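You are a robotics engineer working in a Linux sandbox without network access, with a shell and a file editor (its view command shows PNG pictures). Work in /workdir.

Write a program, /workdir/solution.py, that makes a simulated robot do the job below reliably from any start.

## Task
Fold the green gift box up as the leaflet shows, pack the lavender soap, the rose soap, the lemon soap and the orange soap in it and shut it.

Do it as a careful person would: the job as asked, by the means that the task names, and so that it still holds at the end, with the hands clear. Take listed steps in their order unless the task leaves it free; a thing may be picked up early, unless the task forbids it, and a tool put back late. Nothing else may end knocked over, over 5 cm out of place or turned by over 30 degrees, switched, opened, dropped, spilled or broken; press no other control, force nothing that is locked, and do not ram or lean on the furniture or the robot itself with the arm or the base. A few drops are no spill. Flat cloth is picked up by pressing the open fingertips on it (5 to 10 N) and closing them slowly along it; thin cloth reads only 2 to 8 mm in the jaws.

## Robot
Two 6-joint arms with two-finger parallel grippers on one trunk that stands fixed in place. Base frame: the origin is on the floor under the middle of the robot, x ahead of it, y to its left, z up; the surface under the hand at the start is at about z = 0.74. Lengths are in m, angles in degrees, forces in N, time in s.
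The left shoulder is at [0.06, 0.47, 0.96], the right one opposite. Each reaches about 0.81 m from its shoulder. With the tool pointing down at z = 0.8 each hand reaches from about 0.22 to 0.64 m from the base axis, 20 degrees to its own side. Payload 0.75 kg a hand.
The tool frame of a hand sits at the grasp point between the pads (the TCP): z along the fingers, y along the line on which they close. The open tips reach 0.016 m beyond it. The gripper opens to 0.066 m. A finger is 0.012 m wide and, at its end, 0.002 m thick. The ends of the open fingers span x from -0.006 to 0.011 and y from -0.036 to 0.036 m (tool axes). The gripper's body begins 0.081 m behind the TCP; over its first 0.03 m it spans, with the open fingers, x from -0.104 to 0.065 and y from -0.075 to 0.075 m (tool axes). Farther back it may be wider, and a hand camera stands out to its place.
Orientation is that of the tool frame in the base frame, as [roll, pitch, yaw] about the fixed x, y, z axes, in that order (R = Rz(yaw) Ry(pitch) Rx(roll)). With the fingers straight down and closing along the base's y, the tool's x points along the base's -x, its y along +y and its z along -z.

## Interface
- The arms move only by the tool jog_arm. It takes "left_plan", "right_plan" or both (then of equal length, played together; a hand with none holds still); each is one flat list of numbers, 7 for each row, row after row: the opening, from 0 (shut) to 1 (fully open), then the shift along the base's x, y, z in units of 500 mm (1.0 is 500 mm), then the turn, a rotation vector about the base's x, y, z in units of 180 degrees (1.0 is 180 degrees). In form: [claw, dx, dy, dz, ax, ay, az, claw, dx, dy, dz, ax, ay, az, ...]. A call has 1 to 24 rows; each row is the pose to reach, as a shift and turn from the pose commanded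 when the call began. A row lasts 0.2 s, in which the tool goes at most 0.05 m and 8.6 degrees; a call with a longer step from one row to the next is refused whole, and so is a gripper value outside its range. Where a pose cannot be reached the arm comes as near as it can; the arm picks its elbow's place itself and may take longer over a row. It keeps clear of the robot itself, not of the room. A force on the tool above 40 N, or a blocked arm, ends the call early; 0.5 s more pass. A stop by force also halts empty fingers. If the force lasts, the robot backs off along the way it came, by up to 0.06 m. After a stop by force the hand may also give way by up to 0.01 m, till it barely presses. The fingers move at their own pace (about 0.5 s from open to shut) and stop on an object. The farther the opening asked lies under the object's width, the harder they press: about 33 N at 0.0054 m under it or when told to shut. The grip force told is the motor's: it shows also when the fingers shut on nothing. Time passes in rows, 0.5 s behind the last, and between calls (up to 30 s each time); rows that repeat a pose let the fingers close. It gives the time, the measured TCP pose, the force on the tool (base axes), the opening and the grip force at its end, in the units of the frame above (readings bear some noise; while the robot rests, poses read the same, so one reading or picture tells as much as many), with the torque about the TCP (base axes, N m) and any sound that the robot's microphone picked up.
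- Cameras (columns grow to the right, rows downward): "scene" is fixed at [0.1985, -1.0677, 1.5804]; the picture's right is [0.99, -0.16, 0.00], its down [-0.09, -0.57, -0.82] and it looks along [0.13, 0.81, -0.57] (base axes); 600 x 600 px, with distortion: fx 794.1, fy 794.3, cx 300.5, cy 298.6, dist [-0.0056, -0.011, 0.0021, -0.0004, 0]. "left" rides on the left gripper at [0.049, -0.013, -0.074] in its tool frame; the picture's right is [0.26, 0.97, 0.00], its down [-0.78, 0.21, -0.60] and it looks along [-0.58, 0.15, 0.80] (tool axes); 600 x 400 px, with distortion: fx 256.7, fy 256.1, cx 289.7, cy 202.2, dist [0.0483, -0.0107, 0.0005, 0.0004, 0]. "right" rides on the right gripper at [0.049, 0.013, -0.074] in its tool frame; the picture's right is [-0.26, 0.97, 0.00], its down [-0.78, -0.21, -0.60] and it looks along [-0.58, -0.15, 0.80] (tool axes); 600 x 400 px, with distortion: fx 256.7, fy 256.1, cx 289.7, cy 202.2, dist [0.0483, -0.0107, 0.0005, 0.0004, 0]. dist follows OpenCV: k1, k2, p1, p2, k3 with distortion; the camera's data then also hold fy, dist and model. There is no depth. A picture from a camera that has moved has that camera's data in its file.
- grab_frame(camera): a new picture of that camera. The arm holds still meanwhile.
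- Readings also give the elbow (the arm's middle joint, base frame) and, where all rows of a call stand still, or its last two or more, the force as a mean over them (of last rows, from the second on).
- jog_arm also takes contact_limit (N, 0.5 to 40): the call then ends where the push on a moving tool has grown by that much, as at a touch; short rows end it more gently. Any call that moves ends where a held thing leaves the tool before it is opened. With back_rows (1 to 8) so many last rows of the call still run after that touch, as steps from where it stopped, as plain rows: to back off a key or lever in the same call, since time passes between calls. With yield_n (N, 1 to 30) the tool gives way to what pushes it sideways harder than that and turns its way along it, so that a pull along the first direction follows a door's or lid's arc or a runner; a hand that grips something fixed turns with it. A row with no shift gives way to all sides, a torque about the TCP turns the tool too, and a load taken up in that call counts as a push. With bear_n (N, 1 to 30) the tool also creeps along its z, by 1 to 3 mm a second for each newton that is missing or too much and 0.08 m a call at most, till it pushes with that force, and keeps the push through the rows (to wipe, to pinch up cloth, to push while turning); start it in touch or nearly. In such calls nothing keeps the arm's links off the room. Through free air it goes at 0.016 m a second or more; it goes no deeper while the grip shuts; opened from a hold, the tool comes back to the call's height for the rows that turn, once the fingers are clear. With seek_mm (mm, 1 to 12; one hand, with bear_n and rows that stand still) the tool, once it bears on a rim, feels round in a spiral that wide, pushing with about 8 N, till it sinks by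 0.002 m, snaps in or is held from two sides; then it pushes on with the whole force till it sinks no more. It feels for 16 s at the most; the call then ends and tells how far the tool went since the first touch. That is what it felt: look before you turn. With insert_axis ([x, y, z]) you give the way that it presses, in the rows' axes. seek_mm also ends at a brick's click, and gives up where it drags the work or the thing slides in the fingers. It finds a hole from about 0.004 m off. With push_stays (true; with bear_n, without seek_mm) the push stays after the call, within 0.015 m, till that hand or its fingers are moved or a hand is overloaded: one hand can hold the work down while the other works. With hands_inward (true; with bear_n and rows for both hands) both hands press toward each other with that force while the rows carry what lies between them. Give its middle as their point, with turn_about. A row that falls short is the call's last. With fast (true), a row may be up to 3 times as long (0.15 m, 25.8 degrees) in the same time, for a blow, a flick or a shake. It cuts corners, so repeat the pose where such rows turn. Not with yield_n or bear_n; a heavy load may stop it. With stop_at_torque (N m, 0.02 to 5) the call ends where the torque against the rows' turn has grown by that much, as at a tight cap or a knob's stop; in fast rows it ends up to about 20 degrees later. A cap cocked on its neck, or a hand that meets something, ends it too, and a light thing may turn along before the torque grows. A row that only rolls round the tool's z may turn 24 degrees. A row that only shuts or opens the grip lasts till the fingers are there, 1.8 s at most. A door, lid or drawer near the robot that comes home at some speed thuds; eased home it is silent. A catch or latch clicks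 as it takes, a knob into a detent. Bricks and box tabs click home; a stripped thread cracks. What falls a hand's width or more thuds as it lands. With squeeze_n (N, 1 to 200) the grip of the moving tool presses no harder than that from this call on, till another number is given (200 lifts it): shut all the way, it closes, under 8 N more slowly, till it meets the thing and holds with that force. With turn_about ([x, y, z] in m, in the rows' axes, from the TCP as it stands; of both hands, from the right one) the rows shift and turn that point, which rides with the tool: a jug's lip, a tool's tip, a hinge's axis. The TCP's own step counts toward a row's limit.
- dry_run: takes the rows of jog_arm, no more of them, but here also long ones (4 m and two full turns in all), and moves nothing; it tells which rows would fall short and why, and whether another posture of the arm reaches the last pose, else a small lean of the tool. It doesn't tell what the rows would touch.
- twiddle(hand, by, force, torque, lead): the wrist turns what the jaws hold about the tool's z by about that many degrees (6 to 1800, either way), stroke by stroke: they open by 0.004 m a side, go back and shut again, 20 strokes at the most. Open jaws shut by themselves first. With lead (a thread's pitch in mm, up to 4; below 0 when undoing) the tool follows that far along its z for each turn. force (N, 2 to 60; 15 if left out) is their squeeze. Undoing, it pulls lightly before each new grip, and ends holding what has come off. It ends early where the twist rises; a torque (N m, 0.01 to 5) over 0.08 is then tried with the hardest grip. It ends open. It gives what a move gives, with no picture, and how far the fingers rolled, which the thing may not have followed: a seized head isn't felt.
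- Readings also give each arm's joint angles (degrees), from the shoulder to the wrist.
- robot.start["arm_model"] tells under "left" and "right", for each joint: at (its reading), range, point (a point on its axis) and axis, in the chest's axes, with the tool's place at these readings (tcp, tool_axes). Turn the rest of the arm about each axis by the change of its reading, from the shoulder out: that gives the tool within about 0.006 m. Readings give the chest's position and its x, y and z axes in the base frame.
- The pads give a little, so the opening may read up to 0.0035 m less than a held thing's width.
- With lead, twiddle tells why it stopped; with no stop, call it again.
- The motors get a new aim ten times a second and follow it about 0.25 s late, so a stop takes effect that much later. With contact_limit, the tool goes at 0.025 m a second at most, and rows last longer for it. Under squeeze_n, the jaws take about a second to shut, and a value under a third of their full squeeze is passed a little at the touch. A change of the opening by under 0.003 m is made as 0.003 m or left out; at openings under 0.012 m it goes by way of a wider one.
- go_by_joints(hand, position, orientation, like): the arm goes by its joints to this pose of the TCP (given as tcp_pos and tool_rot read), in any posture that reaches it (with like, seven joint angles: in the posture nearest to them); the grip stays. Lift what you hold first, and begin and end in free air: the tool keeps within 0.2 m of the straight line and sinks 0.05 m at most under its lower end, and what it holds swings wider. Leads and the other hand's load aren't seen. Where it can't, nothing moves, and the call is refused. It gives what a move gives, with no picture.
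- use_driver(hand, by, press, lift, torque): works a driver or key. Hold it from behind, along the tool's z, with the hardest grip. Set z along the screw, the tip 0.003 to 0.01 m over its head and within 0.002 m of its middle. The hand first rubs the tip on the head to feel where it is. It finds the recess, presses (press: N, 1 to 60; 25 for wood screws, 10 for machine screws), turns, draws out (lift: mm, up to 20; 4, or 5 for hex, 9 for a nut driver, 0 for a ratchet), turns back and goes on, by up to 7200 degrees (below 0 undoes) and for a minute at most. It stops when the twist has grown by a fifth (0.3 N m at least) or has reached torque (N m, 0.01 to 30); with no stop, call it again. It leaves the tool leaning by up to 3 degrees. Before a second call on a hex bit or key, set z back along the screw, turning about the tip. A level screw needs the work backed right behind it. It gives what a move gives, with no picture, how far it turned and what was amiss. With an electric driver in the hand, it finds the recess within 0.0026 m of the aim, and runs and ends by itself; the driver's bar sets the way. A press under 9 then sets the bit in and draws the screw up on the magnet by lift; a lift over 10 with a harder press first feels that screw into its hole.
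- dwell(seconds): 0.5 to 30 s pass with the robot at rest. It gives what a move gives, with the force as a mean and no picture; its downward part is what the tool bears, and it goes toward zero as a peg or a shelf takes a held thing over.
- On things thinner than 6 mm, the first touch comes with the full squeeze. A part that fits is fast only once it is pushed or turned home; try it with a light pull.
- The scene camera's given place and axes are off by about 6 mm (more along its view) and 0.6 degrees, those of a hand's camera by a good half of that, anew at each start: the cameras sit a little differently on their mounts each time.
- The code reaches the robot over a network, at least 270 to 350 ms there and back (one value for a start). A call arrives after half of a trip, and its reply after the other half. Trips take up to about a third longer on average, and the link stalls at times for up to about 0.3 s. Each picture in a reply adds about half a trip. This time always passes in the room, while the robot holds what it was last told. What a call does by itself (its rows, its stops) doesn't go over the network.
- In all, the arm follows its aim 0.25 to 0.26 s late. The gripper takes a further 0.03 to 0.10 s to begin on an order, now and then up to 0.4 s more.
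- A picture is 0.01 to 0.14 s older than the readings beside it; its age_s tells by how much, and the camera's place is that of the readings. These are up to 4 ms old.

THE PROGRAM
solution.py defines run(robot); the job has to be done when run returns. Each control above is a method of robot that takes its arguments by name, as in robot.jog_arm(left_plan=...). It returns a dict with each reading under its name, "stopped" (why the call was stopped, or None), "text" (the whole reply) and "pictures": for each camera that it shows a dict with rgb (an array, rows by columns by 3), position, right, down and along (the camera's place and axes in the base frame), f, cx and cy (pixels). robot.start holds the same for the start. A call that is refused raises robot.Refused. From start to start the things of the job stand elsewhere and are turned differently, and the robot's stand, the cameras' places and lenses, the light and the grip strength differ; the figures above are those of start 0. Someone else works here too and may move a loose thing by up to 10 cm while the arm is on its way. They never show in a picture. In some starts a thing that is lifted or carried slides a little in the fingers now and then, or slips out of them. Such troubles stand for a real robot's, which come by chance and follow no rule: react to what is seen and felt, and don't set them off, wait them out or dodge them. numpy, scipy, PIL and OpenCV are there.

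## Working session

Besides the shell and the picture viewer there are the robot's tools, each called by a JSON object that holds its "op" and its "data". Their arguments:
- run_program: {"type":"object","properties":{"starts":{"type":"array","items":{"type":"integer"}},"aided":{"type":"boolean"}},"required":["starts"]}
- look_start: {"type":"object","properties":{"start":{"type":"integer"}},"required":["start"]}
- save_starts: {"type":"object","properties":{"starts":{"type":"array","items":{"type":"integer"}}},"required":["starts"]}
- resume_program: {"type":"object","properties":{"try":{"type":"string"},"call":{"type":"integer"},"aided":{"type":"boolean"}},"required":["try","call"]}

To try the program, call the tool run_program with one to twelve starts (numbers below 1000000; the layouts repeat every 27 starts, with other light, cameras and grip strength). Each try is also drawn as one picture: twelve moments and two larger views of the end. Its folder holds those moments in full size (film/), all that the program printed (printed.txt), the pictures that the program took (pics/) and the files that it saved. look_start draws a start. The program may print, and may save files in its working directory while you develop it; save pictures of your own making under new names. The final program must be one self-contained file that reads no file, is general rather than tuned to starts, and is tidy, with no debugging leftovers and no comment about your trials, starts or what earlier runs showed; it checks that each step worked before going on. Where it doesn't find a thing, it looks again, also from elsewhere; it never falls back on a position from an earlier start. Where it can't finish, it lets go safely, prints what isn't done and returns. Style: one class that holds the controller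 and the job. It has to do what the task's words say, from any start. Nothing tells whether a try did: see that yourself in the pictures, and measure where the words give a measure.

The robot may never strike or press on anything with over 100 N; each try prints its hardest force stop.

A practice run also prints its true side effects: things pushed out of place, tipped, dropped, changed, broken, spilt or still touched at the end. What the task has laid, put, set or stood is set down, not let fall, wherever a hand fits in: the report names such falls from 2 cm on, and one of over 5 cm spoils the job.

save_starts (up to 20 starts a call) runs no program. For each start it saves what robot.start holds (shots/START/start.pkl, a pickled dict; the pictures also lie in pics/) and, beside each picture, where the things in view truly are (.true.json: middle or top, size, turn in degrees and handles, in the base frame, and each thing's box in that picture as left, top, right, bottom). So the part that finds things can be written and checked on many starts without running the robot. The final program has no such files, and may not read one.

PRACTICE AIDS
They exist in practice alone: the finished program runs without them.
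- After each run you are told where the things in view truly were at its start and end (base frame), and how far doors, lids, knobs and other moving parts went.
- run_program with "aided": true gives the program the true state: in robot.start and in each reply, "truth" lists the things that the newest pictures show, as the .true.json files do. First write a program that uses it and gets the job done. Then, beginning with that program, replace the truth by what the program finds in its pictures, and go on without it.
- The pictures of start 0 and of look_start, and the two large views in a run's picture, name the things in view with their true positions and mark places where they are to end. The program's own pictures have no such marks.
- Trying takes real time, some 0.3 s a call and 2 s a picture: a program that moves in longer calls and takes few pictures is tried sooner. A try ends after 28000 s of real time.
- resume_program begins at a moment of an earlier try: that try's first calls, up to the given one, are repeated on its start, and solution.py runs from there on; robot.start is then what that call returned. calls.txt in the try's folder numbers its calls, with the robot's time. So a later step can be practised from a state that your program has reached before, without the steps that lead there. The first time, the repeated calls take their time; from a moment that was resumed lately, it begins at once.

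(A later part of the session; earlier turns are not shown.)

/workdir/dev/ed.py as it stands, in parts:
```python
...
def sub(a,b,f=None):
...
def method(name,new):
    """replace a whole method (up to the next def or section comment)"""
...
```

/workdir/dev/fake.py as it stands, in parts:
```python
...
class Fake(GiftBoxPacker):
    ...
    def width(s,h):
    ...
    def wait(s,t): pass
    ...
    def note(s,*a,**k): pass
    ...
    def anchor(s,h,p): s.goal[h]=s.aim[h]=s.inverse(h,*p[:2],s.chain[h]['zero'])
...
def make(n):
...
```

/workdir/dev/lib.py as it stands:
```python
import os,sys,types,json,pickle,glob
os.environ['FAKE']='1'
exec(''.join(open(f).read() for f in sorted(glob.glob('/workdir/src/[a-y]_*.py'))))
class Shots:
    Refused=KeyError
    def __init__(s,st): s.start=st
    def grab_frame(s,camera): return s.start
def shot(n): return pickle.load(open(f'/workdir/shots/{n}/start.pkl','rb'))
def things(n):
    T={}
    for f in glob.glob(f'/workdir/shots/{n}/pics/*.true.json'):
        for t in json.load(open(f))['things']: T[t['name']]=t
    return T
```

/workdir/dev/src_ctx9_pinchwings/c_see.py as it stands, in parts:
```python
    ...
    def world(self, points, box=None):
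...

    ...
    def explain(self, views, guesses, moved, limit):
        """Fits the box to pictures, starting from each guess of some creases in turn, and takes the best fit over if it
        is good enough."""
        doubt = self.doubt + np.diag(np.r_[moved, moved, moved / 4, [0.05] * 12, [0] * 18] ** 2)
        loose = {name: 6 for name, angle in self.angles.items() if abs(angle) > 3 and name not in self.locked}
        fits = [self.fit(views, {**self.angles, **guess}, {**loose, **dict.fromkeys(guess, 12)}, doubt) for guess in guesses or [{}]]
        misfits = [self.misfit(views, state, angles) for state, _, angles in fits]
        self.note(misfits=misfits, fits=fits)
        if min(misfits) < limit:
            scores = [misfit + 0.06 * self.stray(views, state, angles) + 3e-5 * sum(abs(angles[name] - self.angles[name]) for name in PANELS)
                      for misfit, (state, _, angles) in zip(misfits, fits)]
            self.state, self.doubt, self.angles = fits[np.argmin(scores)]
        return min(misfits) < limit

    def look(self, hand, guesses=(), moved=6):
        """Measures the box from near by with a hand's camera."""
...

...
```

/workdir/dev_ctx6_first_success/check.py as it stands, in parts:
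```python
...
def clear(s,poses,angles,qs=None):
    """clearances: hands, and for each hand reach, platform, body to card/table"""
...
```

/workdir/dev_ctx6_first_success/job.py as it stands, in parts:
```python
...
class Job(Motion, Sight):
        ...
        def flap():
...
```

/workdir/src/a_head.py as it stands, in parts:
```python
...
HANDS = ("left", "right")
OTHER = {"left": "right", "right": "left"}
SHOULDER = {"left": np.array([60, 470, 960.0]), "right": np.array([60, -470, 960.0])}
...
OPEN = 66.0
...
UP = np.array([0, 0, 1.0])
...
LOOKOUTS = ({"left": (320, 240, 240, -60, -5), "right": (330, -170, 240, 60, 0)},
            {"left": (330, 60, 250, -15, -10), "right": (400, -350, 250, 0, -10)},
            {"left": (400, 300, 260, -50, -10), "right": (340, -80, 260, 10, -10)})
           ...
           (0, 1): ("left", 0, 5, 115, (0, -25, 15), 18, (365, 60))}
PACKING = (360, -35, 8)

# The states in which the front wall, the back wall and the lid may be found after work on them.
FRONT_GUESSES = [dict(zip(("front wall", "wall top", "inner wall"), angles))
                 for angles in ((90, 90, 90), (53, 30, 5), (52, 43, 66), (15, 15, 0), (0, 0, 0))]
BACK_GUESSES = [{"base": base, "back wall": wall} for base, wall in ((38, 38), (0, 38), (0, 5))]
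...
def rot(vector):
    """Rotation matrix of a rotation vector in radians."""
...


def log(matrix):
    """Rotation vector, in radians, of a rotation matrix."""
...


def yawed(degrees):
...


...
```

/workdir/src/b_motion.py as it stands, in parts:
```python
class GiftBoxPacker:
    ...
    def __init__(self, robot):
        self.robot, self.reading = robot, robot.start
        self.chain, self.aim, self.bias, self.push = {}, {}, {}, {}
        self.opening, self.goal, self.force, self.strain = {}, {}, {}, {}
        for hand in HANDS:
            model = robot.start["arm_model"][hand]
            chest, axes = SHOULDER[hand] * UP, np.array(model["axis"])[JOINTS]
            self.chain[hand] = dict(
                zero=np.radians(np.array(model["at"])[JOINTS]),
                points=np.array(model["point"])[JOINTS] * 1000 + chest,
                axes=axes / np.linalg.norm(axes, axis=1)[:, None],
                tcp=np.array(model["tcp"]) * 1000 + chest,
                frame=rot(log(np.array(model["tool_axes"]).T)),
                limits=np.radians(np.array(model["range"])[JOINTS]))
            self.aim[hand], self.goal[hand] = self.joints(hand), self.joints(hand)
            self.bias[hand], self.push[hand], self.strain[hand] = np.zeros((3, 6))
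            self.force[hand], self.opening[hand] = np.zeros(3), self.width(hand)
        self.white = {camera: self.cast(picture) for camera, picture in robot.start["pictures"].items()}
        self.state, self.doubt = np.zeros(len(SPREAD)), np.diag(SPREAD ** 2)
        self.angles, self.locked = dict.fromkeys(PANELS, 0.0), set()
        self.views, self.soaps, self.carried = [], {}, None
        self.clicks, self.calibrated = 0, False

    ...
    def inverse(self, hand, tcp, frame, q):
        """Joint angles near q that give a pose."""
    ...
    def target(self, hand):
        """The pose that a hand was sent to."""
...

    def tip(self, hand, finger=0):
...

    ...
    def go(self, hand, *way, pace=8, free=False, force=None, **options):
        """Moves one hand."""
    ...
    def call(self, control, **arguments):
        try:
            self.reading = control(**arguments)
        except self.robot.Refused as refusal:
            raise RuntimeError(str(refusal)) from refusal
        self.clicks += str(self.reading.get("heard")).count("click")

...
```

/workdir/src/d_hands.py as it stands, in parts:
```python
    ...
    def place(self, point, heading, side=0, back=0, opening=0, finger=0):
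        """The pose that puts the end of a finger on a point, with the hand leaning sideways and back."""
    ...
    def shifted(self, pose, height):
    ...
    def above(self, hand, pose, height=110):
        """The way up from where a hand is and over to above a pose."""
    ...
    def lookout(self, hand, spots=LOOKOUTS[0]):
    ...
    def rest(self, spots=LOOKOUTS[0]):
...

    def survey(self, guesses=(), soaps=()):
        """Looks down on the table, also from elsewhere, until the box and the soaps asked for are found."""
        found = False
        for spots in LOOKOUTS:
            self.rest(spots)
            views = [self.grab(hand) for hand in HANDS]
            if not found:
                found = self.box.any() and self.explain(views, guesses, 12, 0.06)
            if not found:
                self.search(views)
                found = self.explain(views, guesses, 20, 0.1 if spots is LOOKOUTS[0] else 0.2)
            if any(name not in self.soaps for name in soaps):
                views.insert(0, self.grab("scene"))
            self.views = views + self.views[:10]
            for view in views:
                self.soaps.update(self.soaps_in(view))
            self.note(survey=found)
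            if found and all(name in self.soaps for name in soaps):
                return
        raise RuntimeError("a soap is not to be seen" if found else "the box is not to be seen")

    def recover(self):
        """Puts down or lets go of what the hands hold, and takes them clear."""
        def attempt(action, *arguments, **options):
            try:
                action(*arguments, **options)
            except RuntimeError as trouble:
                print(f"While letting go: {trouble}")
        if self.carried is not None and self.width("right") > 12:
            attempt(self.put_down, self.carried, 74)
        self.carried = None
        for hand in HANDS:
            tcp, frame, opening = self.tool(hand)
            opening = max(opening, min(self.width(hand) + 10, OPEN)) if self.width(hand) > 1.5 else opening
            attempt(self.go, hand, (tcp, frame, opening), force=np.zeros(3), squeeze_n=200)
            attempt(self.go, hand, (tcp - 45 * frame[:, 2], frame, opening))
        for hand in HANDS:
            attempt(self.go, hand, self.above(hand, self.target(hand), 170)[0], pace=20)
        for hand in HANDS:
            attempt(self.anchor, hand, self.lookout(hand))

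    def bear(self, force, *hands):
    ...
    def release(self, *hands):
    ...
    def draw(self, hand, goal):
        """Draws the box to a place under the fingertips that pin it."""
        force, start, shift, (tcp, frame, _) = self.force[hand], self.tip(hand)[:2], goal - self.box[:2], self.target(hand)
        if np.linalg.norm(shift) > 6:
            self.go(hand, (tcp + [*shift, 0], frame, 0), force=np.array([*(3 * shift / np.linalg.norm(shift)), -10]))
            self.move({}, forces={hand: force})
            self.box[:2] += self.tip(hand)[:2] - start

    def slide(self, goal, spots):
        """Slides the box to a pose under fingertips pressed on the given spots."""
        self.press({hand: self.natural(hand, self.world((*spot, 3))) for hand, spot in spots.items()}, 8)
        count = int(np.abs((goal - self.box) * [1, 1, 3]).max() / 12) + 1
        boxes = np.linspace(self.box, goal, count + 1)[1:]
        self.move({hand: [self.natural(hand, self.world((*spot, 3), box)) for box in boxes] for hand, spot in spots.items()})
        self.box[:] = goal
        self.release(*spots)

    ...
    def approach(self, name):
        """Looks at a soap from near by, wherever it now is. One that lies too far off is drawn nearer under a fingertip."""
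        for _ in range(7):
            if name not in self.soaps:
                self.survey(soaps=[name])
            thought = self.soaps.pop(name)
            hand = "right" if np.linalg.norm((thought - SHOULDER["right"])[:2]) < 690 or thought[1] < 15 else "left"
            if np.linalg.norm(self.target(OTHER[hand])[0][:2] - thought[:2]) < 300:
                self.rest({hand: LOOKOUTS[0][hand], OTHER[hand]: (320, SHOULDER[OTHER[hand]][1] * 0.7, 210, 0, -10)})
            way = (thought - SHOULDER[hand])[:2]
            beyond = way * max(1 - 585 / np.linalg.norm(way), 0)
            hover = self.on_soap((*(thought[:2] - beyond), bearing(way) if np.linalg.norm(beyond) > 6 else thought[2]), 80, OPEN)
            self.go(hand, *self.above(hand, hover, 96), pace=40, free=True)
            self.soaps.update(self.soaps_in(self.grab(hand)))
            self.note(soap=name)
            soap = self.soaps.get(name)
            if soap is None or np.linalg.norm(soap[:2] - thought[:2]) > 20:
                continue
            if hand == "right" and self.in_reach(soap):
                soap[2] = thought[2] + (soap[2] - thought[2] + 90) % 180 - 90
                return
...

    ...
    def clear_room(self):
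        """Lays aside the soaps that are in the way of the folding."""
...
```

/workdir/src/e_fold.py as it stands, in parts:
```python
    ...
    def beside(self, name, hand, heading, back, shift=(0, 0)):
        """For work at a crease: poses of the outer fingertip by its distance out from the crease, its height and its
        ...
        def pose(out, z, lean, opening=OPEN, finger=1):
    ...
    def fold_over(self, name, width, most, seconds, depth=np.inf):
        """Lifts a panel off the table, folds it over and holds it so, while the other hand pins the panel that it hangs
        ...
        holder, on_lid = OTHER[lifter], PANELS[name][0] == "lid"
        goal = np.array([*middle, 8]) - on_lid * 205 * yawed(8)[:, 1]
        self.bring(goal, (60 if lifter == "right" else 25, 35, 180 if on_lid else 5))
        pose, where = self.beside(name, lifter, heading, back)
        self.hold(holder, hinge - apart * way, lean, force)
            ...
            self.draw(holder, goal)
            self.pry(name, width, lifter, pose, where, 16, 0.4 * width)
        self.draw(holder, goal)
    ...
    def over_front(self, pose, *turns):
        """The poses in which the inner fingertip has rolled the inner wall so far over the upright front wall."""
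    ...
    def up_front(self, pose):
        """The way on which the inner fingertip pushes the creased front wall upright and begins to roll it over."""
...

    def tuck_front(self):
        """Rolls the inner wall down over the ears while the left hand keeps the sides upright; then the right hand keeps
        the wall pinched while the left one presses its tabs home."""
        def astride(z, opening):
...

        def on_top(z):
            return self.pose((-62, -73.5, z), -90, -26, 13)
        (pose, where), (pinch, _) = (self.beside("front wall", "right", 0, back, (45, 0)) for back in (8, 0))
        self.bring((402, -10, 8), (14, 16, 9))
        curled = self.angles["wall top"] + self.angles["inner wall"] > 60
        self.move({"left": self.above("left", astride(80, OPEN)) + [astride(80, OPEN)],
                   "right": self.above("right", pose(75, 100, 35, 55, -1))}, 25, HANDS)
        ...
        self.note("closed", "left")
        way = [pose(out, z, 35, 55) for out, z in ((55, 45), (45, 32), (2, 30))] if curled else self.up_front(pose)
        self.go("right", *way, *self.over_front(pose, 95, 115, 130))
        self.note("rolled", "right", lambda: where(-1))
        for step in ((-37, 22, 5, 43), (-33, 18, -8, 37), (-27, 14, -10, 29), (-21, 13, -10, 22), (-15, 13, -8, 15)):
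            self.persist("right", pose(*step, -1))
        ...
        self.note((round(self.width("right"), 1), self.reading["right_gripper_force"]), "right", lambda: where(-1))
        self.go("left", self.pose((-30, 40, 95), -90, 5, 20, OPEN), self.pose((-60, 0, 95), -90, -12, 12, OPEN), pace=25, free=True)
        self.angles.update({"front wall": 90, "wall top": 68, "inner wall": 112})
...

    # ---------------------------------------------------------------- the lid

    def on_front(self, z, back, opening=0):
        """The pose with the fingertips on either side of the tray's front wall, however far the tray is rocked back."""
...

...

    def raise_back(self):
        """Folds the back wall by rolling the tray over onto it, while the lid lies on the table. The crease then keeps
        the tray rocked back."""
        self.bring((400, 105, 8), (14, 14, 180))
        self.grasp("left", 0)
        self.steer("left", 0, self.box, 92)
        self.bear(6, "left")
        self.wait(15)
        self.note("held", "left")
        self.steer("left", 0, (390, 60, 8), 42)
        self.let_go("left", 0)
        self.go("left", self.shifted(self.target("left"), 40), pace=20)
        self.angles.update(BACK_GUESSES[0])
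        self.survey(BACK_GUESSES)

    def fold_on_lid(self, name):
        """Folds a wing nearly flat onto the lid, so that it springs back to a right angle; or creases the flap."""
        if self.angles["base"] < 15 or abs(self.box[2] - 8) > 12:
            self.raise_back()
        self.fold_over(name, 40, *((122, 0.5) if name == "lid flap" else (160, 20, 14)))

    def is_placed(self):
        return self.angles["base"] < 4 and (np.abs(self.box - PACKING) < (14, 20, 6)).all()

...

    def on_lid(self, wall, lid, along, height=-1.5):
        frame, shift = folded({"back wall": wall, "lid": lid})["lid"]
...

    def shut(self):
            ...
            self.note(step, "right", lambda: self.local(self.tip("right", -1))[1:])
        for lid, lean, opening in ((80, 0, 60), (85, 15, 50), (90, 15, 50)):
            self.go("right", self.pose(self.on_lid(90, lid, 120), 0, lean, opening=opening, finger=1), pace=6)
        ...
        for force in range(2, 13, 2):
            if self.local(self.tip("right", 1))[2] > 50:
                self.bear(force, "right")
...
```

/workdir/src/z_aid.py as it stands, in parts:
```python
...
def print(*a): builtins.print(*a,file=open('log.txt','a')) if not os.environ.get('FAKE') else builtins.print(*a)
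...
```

```bash
cd /workdir && cat > dev/x.py <<'E'
import sys; sys.argv=['x','none']
exec(open('dev/fake.py').read())
s=make(7)
for h in HANDS: s.anchor(h,s.lookout(h))
s.angles.update({"front wall":90,"wall top":70,"inner wall":110,"left side":90,"right side":90,"left front ear":90,"right front ear":90,"left back ear":90,"right back ear":90})
def q(h,p):
    t0=s.lookout(h); g=s.inverse(h,*t0[:2],s.chain[h]['zero']); turn=log(p[1]@t0[1].T)
    for k in np.linspace(0,1,12)[1:]: g=s.inverse(h,t0[0]+k*(p[0]-t0[0]),rot(k*turn)@t0[1],g)
    return g
def show(tag,L,R):
    try: c=clear(s,{'left':L,'right':R},s.angles,{'left':q('left',L),'right':q('right',R)})
    except RuntimeError as e: print(tag,e); return
    print(tag,{k:round(v) for k,v in c.items()})
for box in ((404,-5,13),(404,0,8),(404,0,3)):
    s.box[:]=box
    for u in (45,58):
      pinch=s.beside("front wall","right",0,0,(u,0))[0]
      for side,back,uu in ((-26,13,-62),(-26,20,-62),(-20,25,-62),(-15,30,-62)):
        show((box,u,side,back),s.pose((uu,-72.5,54),-90,side,back),pinch(-4,13,2,9,0))
s.box[:]=(404,0,8)
def flat(u,heading,back=60):
    frame=s.pose((0,0,0),heading,0,back)[1]; return s.world((u,-71,52))-frame@[13,0,-8],frame,0
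for u in (20,45): show(('flat',u),s.pose((-62,-72.5,54),-90,-26,20),flat(u,90)); show(('both',u),flat(-47,-90),flat(u,90))
E
python3 dev/x.py
```

```text
((404, -5, 13), 45, -26, 13) {'hh': 40, 'lreach': 27, 'lplat': 64, 'lbody': 69, 'lj5': 59, 'rreach': 29, 'rplat': 206, 'rbody': 49, 'rj5': 70}
((404, -5, 13), 45, -26, 20) {'hh': 39, 'lreach': 52, 'lplat': 63, 'lbody': 59, 'lj5': 46, 'rreach': 29, 'rplat': 206, 'rbody': 49, 'rj5': 70}
((404, -5, 13), 45, -20, 25) {'hh': 32, 'lreach': 66, 'lplat': 70, 'lbody': 54, 'lj5': 37, 'rreach': 29, 'rplat': 206, 'rbody': 49, 'rj5': 70}
((404, -5, 13), 45, -15, 30) {'hh': 27, 'lreach': 79, 'lplat': 76, 'lbody': 48, 'lj5': 29, 'rreach': 29, 'rplat': 206, 'rbody': 49, 'rj5': 70}
((404, -5, 13), 58, -26, 13) {'hh': 36, 'lreach': 27, 'lplat': 64, 'lbody': 69, 'lj5': 59, 'rreach': 18, 'rplat': 195, 'rbody': 49, 'rj5': 74}
((404, -5, 13), 58, -26, 20) {'hh': 39, 'lreach': 52, 'lplat': 63, 'lbody': 59, 'lj5': 46, 'rreach': 18, 'rplat': 195, 'rbody': 49, 'rj5': 74}
((404, -5, 13), 58, -20, 25) {'hh': 35, 'lreach': 66, 'lplat': 70, 'lbody': 54, 'lj5': 37, 'rreach': 18, 'rplat': 195, 'rbody': 49, 'rj5': 74}
((404, -5, 13), 58, -15, 30) {'hh': 31, 'lreach': 79, 'lplat': 76, 'lbody': 48, 'lj5': 29, 'rreach': 18, 'rplat': 195, 'rbody': 49, 'rj5': 74}
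((404, 0, 8), 45, -26, 13) {'hh': 40, 'lreach': 46, 'lplat': 59, 'lbody': 69, 'lj5': 52, 'rreach': 34, 'rplat': 209, 'rbody': 49, 'rj5': 69}
((404, 0, 8), 45, -26, 20) {'hh': 39, 'lreach': 70, 'lplat': 59, 'lbody': 59, 'lj5': 40, 'rreach': 34, 'rplat': 209, 'rbody': 49, 'rj5': 69}
((404, 0, 8), 45, -20, 25) {'hh': 32, 'lreach': 81, 'lplat': 67, 'lbody': 54, 'lj5': 32, 'rreach': 34, 'rplat': 209, 'rbody': 49, 'rj5': 69}
((404, 0, 8), 45, -15, 30) {'hh': 27, 'lreach': 92, 'lplat': 74, 'lbody': 48, 'lj5': 26, 'rreach': 34, 'rplat': 209, 'rbody': 49, 'rj5': 69}
((404, 0, 8), 58, -26, 13) {'hh': 46, 'lreach': 46, 'lplat': 59, 'lbody': 69, 'lj5': 52, 'rreach': 23, 'rplat': 200, 'rbody': 49, 'rj5': 72}
((404, 0, 8), 58, -26, 20) {'hh': 45, 'lreach': 70, 'lplat': 59, 'lbody': 59, 'lj5': 40, 'rreach': 23, 'rplat': 200, 'rbody': 49, 'rj5': 72}
((404, 0, 8), 58, -20, 25) {'hh': 36, 'lreach': 81, 'lplat': 67, 'lbody': 54, 'lj5': 32, 'rreach': 23, 'rplat': 200, 'rbody': 49, 'rj5': 72}
((404, 0, 8), 58, -15, 30) {'hh': 31, 'lreach': 92, 'lplat': 74, 'lbody': 48, 'lj5': 26, 'rreach': 23, 'rplat': 200, 'rbody': 49, 'rj5': 72}
((404, 0, 3), 45, -26, 13) {'hh': 40, 'lreach': 59, 'lplat': 54, 'lbody': 69, 'lj5': 48, 'rreach': 42, 'rplat': 215, 'rbody': 49, 'rj5': 66}
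((404, 0, 3), 45, -26, 20) {'hh': 39, 'lreach': 83, 'lplat': 54, 'lbody': 59, 'lj5': 36, 'rreach': 42, 'rplat': 215, 'rbody': 49, 'rj5': 66}
((404, 0, 3), 45, -20, 25) {'hh': 32, 'lreach': 91, 'lplat': 65, 'lbody': 54, 'lj5': 29, 'rreach': 42, 'rplat': 215, 'rbody': 49, 'rj5': 66}
((404, 0, 3), 45, -15, 30) {'hh': 27, 'lreach': 99, 'lplat': 73, 'lbody': 48, 'lj5': 24, 'rreach': 42, 'rplat': 215, 'rbody': 49, 'rj5': 66}
((404, 0, 3), 58, -26, 13) {'hh': 46, 'lreach': 59, 'lplat': 54, 'lbody': 69, 'lj5': 48, 'rreach': 32, 'rplat': 209, 'rbody': 49, 'rj5': 69}
((404, 0, 3), 58, -26, 20) {'hh': 45, 'lreach': 83, 'lplat': 54, 'lbody': 59, 'lj5': 36, 'rreach': 32, 'rplat': 209, 'rbody': 49, 'rj5': 69}
((404, 0, 3), 58, -20, 25) {'hh': 36, 'lreach': 91, 'lplat': 65, 'lbody': 54, 'lj5': 29, 'rreach': 32, 'rplat': 209, 'rbody': 49, 'rj5': 69}
((404, 0, 3), 58, -15, 30) {'hh': 31, 'lreach': 99, 'lplat': 73, 'lbody': 48, 'lj5': 24, 'rreach': 32, 'rplat': 209, 'rbody': 49, 'rj5': 69}
('flat', 20) {'hh': 28, 'lreach': 70, 'lplat': 59, 'lbody': 59, 'lj5': 40, 'rreach': 131, 'rplat': 189, 'rbody': 40, 'rj5': 53}
('both', 20) {'hh': 20, 'lreach': 114, 'lplat': 106, 'lbody': 13, 'lj5': 26, 'rreach': 131, 'rplat': 189, 'rbody': 40, 'rj5': 53}
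('flat', 45) {'hh': 42, 'lreach': 70, 'lplat': 59, 'lbody': 59, 'lj5': 40, 'rreach': 108, 'rplat': 214, 'rbody': 40, 'rj5': 54}
('both', 45) {'hh': 41, 'lreach': 114, 'lplat': 106, 'lbody': 13, 'lj5': 26, 'rreach': 108, 'rplat': 214, 'rbody': 40, 'rj5': 54}
```

```bash
cd /workdir && python3 - <<'E'
src=open('dev/x.py').read().split('for box in')[0]
exec(src)
for box in ((404,-5,13),(404,0,3)):
    s.box[:]=box; pinch=s.beside("front wall","right",0,0,(45,0))[0]; R=pinch(-4,13,2,9,0)
    for p,side,back in (((-30,40,95),5,20),((-45,20,95),-4,16),((-60,0,95),-12,12),((-60,-10,95),-20,30),((-45,40,95),-5,25),((-60,25,95),-12,22),((-70,15,90),-20,20),((-70,0,85),-26,20),((-80,-45,72),-26,20)):
        show((box[2],p,side,back),s.pose(p,-90,side,back,OPEN),R)
E
```

```text
(13, (-30, 40, 95), 5, 20) {'hh': 23, 'lreach': 112, 'lplat': 134, 'lbody': 120, 'lj5': 48, 'rreach': 29, 'rplat': 206, 'rbody': 49, 'rj5': 70}
(13, (-45, 20, 95), -4, 16) {'hh': 29, 'lreach': 99, 'lplat': 111, 'lbody': 119, 'lj5': 49, 'rreach': 29, 'rplat': 206, 'rbody': 49, 'rj5': 70}
(13, (-60, 0, 95), -12, 12) {'hh': 29, 'lreach': 79, 'lplat': 90, 'lbody': 116, 'lj5': 54, 'rreach': 29, 'rplat': 206, 'rbody': 49, 'rj5': 70}
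(13, (-60, -10, 95), -20, 30) {'hh': 37, 'lreach': 140, 'lplat': 73, 'lbody': 86, 'lj5': 24, 'rreach': 29, 'rplat': 206, 'rbody': 49, 'rj5': 70}
(13, (-45, 40, 95), -5, 25) {'hh': 49, 'lreach': 150, 'lplat': 100, 'lbody': 117, 'lj5': 32, 'rreach': 29, 'rplat': 206, 'rbody': 49, 'rj5': 70}
(13, (-60, 25, 95), -12, 22) {'hh': 53, 'lreach': 139, 'lplat': 81, 'lbody': 111, 'lj5': 34, 'rreach': 29, 'rplat': 206, 'rbody': 49, 'rj5': 70}
(13, (-70, 15, 90), -20, 20) {'hh': 63, 'lreach': 133, 'lplat': 60, 'lbody': 103, 'lj5': 36, 'rreach': 29, 'rplat': 206, 'rbody': 49, 'rj5': 70}
(13, (-70, 0, 85), -26, 20) {'hh': 50, 'lreach': 123, 'lplat': 52, 'lbody': 92, 'lj5': 38, 'rreach': 29, 'rplat': 206, 'rbody': 49, 'rj5': 70}
(13, (-80, -45, 72), -26, 20) {'hh': 33, 'lreach': 81, 'lplat': 46, 'lbody': 83, 'lj5': 43, 'rreach': 29, 'rplat': 206, 'rbody': 49, 'rj5': 70}
(3, (-30, 40, 95), 5, 20) {'hh': 23, 'lreach': 108, 'lplat': 144, 'lbody': 120, 'lj5': 52, 'rreach': 42, 'rplat': 215, 'rbody': 49, 'rj5': 66}
(3, (-45, 20, 95), -4, 16) {'hh': 29, 'lreach': 107, 'lplat': 118, 'lbody': 119, 'lj5': 49, 'rreach': 42, 'rplat': 215, 'rbody': 49, 'rj5': 66}
(3, (-60, 0, 95), -12, 12) {'hh': 40, 'lreach': 98, 'lplat': 92, 'lbody': 116, 'lj5': 49, 'rreach': 42, 'rplat': 215, 'rbody': 49, 'rj5': 66}
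(3, (-60, -10, 95), -20, 30) {'hh': 37, 'lreach': 159, 'lplat': 77, 'lbody': 86, 'lj5': 18, 'rreach': 42, 'rplat': 215, 'rbody': 49, 'rj5': 66}
(3, (-45, 40, 95), -5, 25) {'hh': 49, 'lreach': 152, 'lplat': 112, 'lbody': 117, 'lj5': 35, 'rreach': 42, 'rplat': 215, 'rbody': 49, 'rj5': 66}
(3, (-60, 25, 95), -12, 22) {'hh': 53, 'lreach': 152, 'lplat': 89, 'lbody': 111, 'lj5': 32, 'rreach': 42, 'rplat': 215, 'rbody': 49, 'rj5': 66}
(3, (-70, 15, 90), -20, 20) {'hh': 63, 'lreach': 156, 'lplat': 66, 'lbody': 103, 'lj5': 29, 'rreach': 42, 'rplat': 215, 'rbody': 49, 'rj5': 66}
(3, (-70, 0, 85), -26, 20) {'hh': 50, 'lreach': 151, 'lplat': 55, 'lbody': 92, 'lj5': 29, 'rreach': 42, 'rplat': 215, 'rbody': 49, 'rj5': 66}
(3, (-80, -45, 72), -26, 20) {'hh': 33, 'lreach': 113, 'lplat': 43, 'lbody': 83, 'lj5': 33, 'rreach': 42, 'rplat': 215, 'rbody': 49, 'rj5': 66}
```

```bash
cd /workdir && grep -h -B3 -A4 "left the tool\|slipped" runs/05[4-9]*/log.txt | grep -v "^--" | cut -c1-170 | grep -B3 -A4 "soaps aside" | head -70; echo; grep -l "not between" runs/05[4-9]*/log.txt | wc -l; ls -d runs/05[4-9]* | wc -l
```

```text
7
26
```

```bash
cd /workdir && ls runs/059_start20/pics | tail -24 | grep png; python3 - <<'E'
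from PIL import Image
import glob
F=sorted(glob.glob('/workdir/runs/059_start20/pics/*.png'))
R=[f for f in F if 'right' in f][-4:]
print(R)
im=Image.new('RGB',(1200,800))
for k,f in enumerate(R): im.paste(Image.open(f),(600*(k%2),400*(k//2)))
im.save('/workdir/dev/v.png')
E
```

```text
678_right.png
684_right.png
685_scene.png
688_right.png
694_right.png
700_right.png
701_scene.png
714_scene.png
715_right.png
731_left.png
732_right.png
733_scene.png
['/workdir/runs/059_start20/pics/694_right.png', '/workdir/runs/059_start20/pics/700_right.png', '/workdir/runs/059_start20/pics/715_right.png', '/workdir/runs/059_start20/pics/732_right.png']
```

View /workdir/dev/v.png

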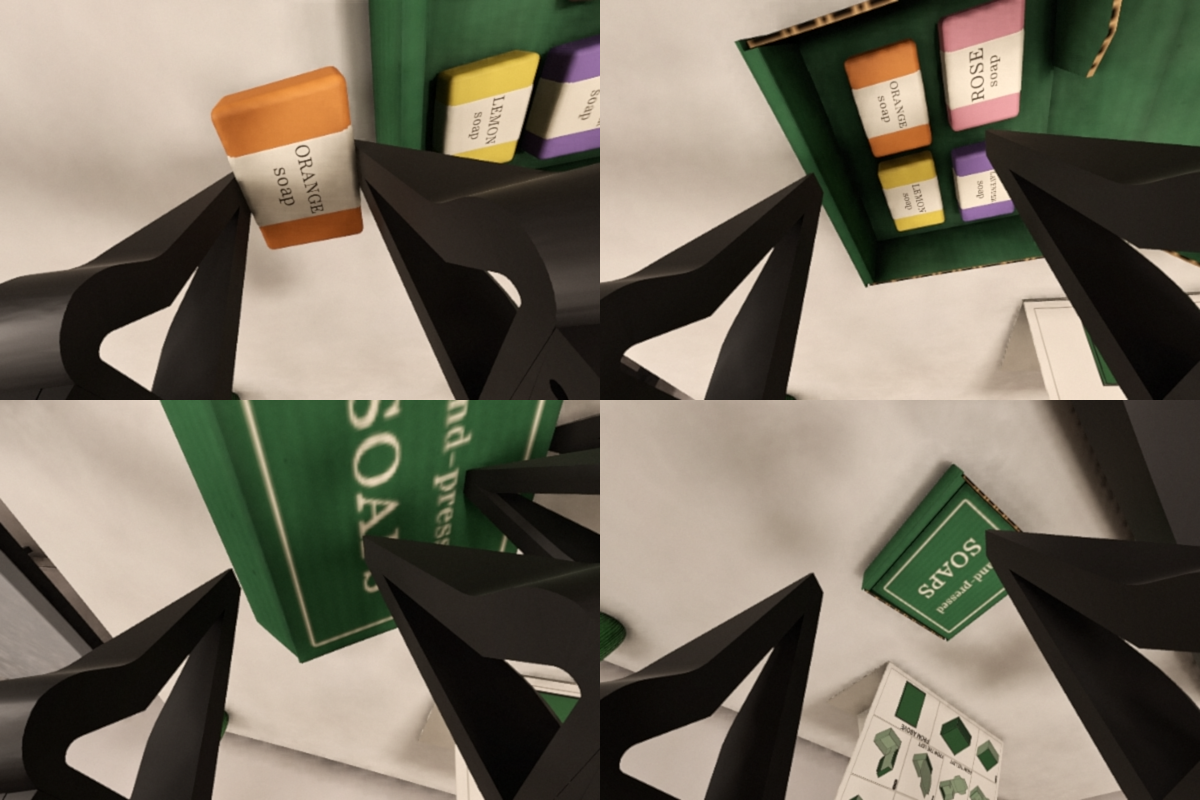

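```bash
cd /workdir && grep -h "left the tool\|slipped\|not between" runs/05[1-9]*/log.txt | cut -c1-150 | sort | uniq -c; grep -h "^   ('soap'" runs/05[4-9]*/log.txt | wc -l; grep -h -B3 -A6 "soap is not between" runs/059_start24/log.txt runs/059_start9/log.txt | cut -c1-170
```

```text
      1 Trying to fold the back wall up: the front wall is not between the fingers
      1 Trying to fold the inner wall down: stopped in row 2 (right hand): the held thing left the tool; the commanded pose is now the measured one
      1 Trying to fold the inner wall down: stopped in row 24 (right hand): the held thing left the tool; the commanded pose is now the measured one
      1 Trying to fold the lid's left wing: the left lid wing is not between the fingers
      2 Trying to fold the lid's right wing: the right lid wing is not between the fingers
      1 Trying to fold the right side up: stopped in row 1 (right hand): the held thing left the tool; the commanded pose is now the measured one
      1 Trying to fold the right side up: stopped in row 3 (right hand): the held thing left the tool; the commanded pose is now the measured one
      1 Trying to fold the right side up: stopped in row 7 (right hand): the held thing left the tool; the commanded pose is now the measured one
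      1 Trying to fold the right side up: the orange soap is not between the fingers
      1 Trying to lay the soaps aside: the lavender soap is not between the fingers
      1 Trying to lay the soaps aside: the lemon soap is not between the fingers
      2 Trying to lay the soaps aside: the orange soap is not between the fingers
      1 While letting go: the soap has slipped out
110
   ('soap',39.3) R 8,-397,3 lag -1,-2,-3 d -5,0,0  
   soap lem 476,-175,2(5,0,0)
   ('soap',0.0) R 115,-291,4 lag 0,0,-2 d -5,0,0  
Trying to lay the soaps aside: the lemon soap is not between the fingers
RECOVER t 76.0 826:clear_room|800:pick_up
LOOK 3 lr 365,116,0 err 5,0,0 mis .02  
   soaps lav 318,-153,-79(5,1,0) ros 300,-350,0(2,-2,0) lem 418,-98,3(5,0,-1) ora 495,-355,-78(5,-1,-1)
   soap lav 317,-156,-80(4,-2,-1)
   ('soap',39.3) R -44,-272,4 lag 0,-1,-2 d -5,0,0  
   soap lem 418,-98,3(5,0,-1)
--
== 1 lay the soaps aside
   soap ora 437,-201,-9(9,0,0)
   ('soap',0.0) R -38,-444,4 lag 0,-1,-2 d -6,1,0  
Trying to lay the soaps aside: the orange soap is not between the fingers
RECOVER t 63.8 826:clear_room|800:pick_up
LOOK 3 lr 456,244,3 err 6,0,0 mis .02  
   soaps lav 330,7,3(7,-1,1) ros 295,-97,-22(6,-1,0) lem 457,-44,62(8,-1,0) ora 388,-239,-9(8,-2,0)
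   soap ora 390,-238,-9(10,-1,0)
   ('soap',39.3) R -86,-479,5 lag 1,-1,-1 d -6,1,0  
   soap ros 298,-97,-21(9,-1,1)
```

```bash
cd /workdir && cp -r src dev/src_ctx10_start
python3 - <<'E'
exec(open('dev/ed.py').read())
# ---- recover, make_way, draw, slide, bring
sub('''            opening = max(opening, min(self.width(hand) + 10, OPEN)) if self.width(hand) > 1.5 else opening
''','''            opening = OPEN if self.width(hand) > 1.5 else opening
''')
sub('''    def survey(self, guesses=(), soaps=()):''','''    def make_way(self, hand):
        """Takes the other hand out of a hand's way."""
        self.rest({hand: LOOKOUTS[0][hand], OTHER[hand]: (320, SHOULDER[OTHER[hand]][1] * 0.7, 210, 0, -10)})

    def survey(self, guesses=(), soaps=()):''')
sub('''                self.rest({hand: LOOKOUTS[0][hand], OTHER[hand]: (320, SHOULDER[OTHER[hand]][1] * 0.7, 210, 0, -10)})
            way =''','''                self.make_way(hand)
            way =''')
sub("np.linalg.norm(shift)), -10]))","np.linalg.norm(shift)), -12]))")
sub("for hand, spot in spots.items()}, 8)","for hand, spot in spots.items()}, 12 if len(spots) == 1 else 8)")
method('bring','''
    def slide_toward(self, goal, slack):
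        """Slides the box under one hand; when it is near enough to a pose, two hands turn it."""
        miss = goal - self.box
        turning = abs(miss[2]) > slack[2] and self.angles["base"] < 15
        unturned = np.array([min(goal[0], self.box[0]) if turning and abs(miss[2]) > 15 else goal[0], goal[1], self.box[2]])
        if np.linalg.norm(unturned - self.box) > 70 or not turning:
            spot = (0, 205 if self.angles["base"] > 15 else 25)
            y = self.world((*spot, 0))[1]
            unturned[1] = unturned[1] if y > -50 else min(unturned[1], self.box[1] - y)
            self.slide(unturned, {"left" if y > -50 else "right": spot})
        else:
            spots = (160, -150) if self.angles["front wall"] < 10 else (200, -25)
            self.slide(goal + 0.2 * miss * UP, {hand: (np.clip(300 - self.world((0, v, 0))[0], 0, 65), v) for hand, v in zip(HANDS, spots)})

    def on_front(self, hand, z, opening=0, lie=None):
        """The pose with the fingertips on either side of the tray's front wall. The tray lies as it does, or at the
        given x, y and yaw and rocked back by so much."""
        *box, rock = (*self.box, self.angles["base"]) if lie is None else lie
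        tcp, frame, _ = self.place(self.world((0, -72.5, z), box), box[2], 0, 20 * (hand == "right"))
        hinge, turn = self.world((0, 76.5, 1.5), box), rot(-np.radians(rock) * yawed(box[2])[:, 0])
        return hinge + turn @ (tcp - hinge), turn @ frame, opening

    def grasp(self, hand):
        """Takes the tray by its front wall."""
        self.make_way(hand)
        self.go(hand, *self.above(hand, self.on_front(hand, 90, OPEN), 110), self.on_front(hand, 75, OPEN), pace=30, free=True)
        self.look(hand)
        self.go(hand, self.on_front(hand, 60, 40), self.on_front(hand, 22, 40), pace=12, free=True)
        self.go(hand, self.on_front(hand, 22), squeeze_n=200)
        self.note(("grip", round(self.width(hand), 1)), hand)
        if not 4 < self.width(hand) < 14:
            raise RuntimeError("the front wall is not between the fingers")

    def steer(self, hand, goal, rock):
        """Takes the tray that a hand holds toward a pose, rocked back by so much, as far as the hand reaches."""
        lies = list(np.linspace((*self.box, self.angles["base"]), (*goal, rock), 13))
        while len(lies) > 1 and not self.reaches(hand, self.on_front(hand, 22, 0, lies[-1])):
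            lies.pop()
        self.go(hand, *(self.on_front(hand, 22, 0, lie) for lie in lies), pace=15, force=0 * UP)
        self.box[:], self.angles["base"] = lies[-1][:3], lies[-1][3]

    def let_go(self, hand):
        self.go(hand, self.on_front(hand, 22, 40))
        self.go(hand, self.on_front(hand, 75, 40), pace=15)
        self.go(hand, self.shifted(self.target(hand), 25), pace=15)

    def carry(self, hand, goal, rock):
        """Takes the tray toward a pose by its front wall. Rocked back it suits the left hand, and flat the right one."""
        meanwhile = (max if hand == "left" else min)(self.angles["base"], rock)
        self.grasp(hand)
        self.steer(hand, self.box, meanwhile)
        self.steer(hand, goal, meanwhile)
        if self.reaches(hand, self.on_front(hand, 22, 0, (*self.box, rock))):
            self.steer(hand, self.box, rock)
        self.let_go(hand)

    def lies_at(self, goal, slack, rock=0):
        return (np.abs(goal - self.box) < slack).all() and abs(self.angles["base"] - rock) < 20

    def bring(self, goal, slack, rock=0):
        """Clears the room, and brings the box to within some slack of a pose, rocked back by so much."""
        for _ in range(7):
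            self.clear_room()
            if self.lies_at(goal, slack, rock):
                return
            hands = [hand for hand in HANDS if self.locked and self.reaches(hand, self.on_front(hand, 75))]
            if hands:
                self.carry(min(hands, key=lambda hand: self.stretch(hand, self.on_front(hand, 22, 0, (*goal, rock)))), goal, rock)
            else:
                self.slide_toward(goal, slack)
            self.survey(BACK_GUESSES[:2] if self.angles["back wall"] > 20 else ())
        raise RuntimeError("the box does not come to its place")
''')
method('reaches','''
    def stretch(self, hand, pose):
        """How far a pose takes the wrist from the shoulder."""
        return np.linalg.norm(pose[0] - 200 * pose[1][:, 2] - SHOULDER[hand])

    def reaches(self, hand, pose):
        """Whether a pose leaves the wrist well within reach, and clear of the trunk."""
        return pose[0][0] - 200 * pose[1][0, 2] > 250 and 240 < self.stretch(hand, pose) < 590
''')
sub('''            self.state, self.doubt, self.angles = fits[np.argmin(scores)]
''','''            self.state, self.doubt, self.angles = fits[np.argmin(scores)]
            self.angles["base"] *= self.angles["base"] > 12
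''')
# ---- remove the old tray helpers from e_fold
import re
t=open('src/e_fold.py').read()
a=t.index('    def on_front(self, z, back'); b=t.index('    def on_lid(')
t=t[:a]+'''    def raise_back(self):
        """Folds the back wall by rolling the tray over onto it, while the lid lies on the table. The crease then keeps
        the tray rocked back."""
        self.bring((397, 100, 8), (14, 14, 8), self.angles["base"])
        self.grasp("left")
        self.steer("left", self.box, 103)
        self.note("rolled", "left")
        self.bear(6, "left")
        self.wait(15)
        self.note("held", "left")
        self.steer("left", self.box, ROCKED)
        self.steer("left", (385, -170, 8), ROCKED)
        self.let_go("left")
        self.angles.update(BACK_GUESSES[0])
        self.survey(BACK_GUESSES)

    def fold_on_lid(self, name):
        """Folds a wing nearly flat onto the lid, so that it springs back to a right angle; or creases the flap."""
        if self.angles["base"] < 15:
            self.raise_back()
        self.fold_over(name, 40, *((122, 0.5) if name == "lid flap" else (160, 20, 14)))

'''+t[b:]
open('src/e_fold.py','w').write(t)
sub('PACKING = (360, -35, 8)\n','''
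# How far the tray is rocked back while its lid lies on the table; where it is packed and shut, and with how much slack.
ROCKED = 43
PACKING = (360, -35, 8), (14, 20, 6)
''')
sub('''        goal = np.array([*middle, 8]) - on_lid * 205 * yawed(8)[:, 1]
        self.bring(goal, (60 if lifter == "right" else 25, 35, 180 if on_lid else 5))
''','''        if on_lid:
            self.bring((*middle, 8) - 205 * yawed(8)[:, 1], (22, 25, 6), ROCKED)
        else:
            self.bring((*middle, 8), (60 if lifter == "right" else 25, 35, 5))
''')
sub("where, 16, 0.4 * width)","where, 16, 19.4)")
# ---- tuck
sub('''            return self.pose((-62, -73.5, z), -90, -26, 13)
''','''            return self.pose((-62, -72.5, z), -90, -26, 17)
''')
sub('''        way = [pose(out, z, 35, 55) for out, z in ((55, 45), (45, 32), (2, 30))] if curled else self.up_front(pose)
        self.go("right", *way, *self.over_front(pose, 95, 115, 130))
''','''        if curled:
            self.go("right", pose(55, 50, 35, 55), pose(45, 33, 35, 55), pose(1, 34, 30, 52),
                    pose(-40, 44, 8, 41, -1), pose(-39, 32, -6, 41, -1), pose(-37, 23, -10, 41, -1))
        else:
            self.go("right", *self.up_front(pose), *self.over_front(pose, 95, 115, 130), pose(-37, 22, 5, 43, -1))
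''')
sub("for step in ((-37, 22, 5, 43), (-33,","for step in ((-33,")
t=open('src/e_fold.py').read()
a=t.index('        self.go("left", self.pose((-30, 40, 95)'); b=t.index('    # ---------------------------------------------------------------- the lid')
t=t[:a]+'''        self.go("left", self.pose((-55, 50, 100), -90, -3, 24, OPEN), self.pose((-68, 10, 92), -90, -17, 16, OPEN), pace=25, free=True)
        self.angles.update({"front wall": 90, "wall top": 68, "inner wall": 112})
        self.look("left", moved=4)
        self.go("left", on_top(66), pace=15, free=True)
        self.go("left", on_top(54), pace=6)
        self.bear(14, "left")
        self.note("pressed", "left")
        self.go("right", pinch(-4, 22, 2, 45, 0), force=0 * UP, squeeze_n=200)
        self.go("right", pinch(-1, 40, 12, 45, 0), pinch(4, 66, 20, 45, 0), pinch(40, 90, 20, 45, 0), pace=12)
        self.note("left it", "left")

    def lean_on_front(self, hand):
        """Lays the edges of a hand's shut fingers across the top of the front wall, and presses."""
        u, heading = (50, 90) if hand == "right" else (-38, -90)
        frame = self.pose((0, 0, 0), heading, 0, 58)[1]
        down = self.world((u, -71, 52)) - frame @ [13, 0, -8], frame, 0
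        self.go(hand, *self.above(hand, down, 85), self.shifted(down, 20), pace=25, free=True)
        self.go(hand, down, pace=6)
        self.bear(14, hand)
        self.note("leant", hand)

    def tuck_front(self):
        """Folds the inner wall down and presses its tabs home, with both hands if need be, until they click."""
        if self.angles["front wall"] < 80:
            self.roll_front()
        self.lean_on_front("right")
        self.release("left")
        if not self.clicked:
            self.go("left", self.pose((-45, -30, 100), -90, 5, 25), pace=25, free=True)
            self.lean_on_front("left")
            for force in (16, 18, 20):
                if not self.clicked:
                    self.bear(force, *HANDS)
                    self.note(force, "right")
            self.release("left")
        self.release("right")
        self.survey(FRONT_GUESSES)

    def is_tray(self):
        """Whether the tabs have clicked and the front wall stays up; if so, the tray's creases are square for good."""
        if self.clicked and self.angles["front wall"] > 82 and self.angles["inner wall"] > 70:
            self.locked = {*FRONT_GUESSES[0], *(f"{side} {part}" for side in HANDS for part in ("side", "front ear"))}
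            self.angles.update(dict.fromkeys(self.locked, 90))
        return bool(self.locked)

'''+t[b:]
t=t.replace('''    def tuck_front(self):
        """Rolls the inner wall down over the ears while the left hand keeps the sides upright; then the right hand keeps
        the wall pinched while the left one presses its tabs home."""''','''    def roll_front(self):
        """Rolls the inner wall down over the ears while the left hand keeps the sides upright; then the right hand keeps
        the wall pinched until the left one holds it down."""''')
t=t.replace('''        curled = self.angles["wall top"] + self.angles["inner wall"] > 60
''','''        curled, self.clicked = self.angles["wall top"] + self.angles["inner wall"] > 60, False
''')
open('src/e_fold.py','w').write(t)
sub("self.clicks, self.calibrated = 0, False","self.clicked = self.calibrated = False")
sub('''self.clicks += str(self.reading.get("heard")).count("click")''','''self.clicked |= "click" in str(self.reading.get("heard"))''')
# ---- shut: level lid
sub("((80, 0, 60), (85, 15, 50), (90, 15, 50))","((80, 0, 60), (85, 15, 50), (88, 15, 50))")
sub('''self.tip("right", 1))[2] > 50:''','''self.tip("right", 1))[2] > 54.5:''')
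E
grep -n "place_tray\|is_placed\|PACKING" src/*.py
```

```text
src/a_head.py:51:PACKING = (360, -35, 8), (14, 20, 6)
src/d_hands.py:285:        self.place_tray()
src/f_job.py:36:        yield "set the tray down", self.place_tray, self.is_placed, BACK_GUESSES[:2]
```

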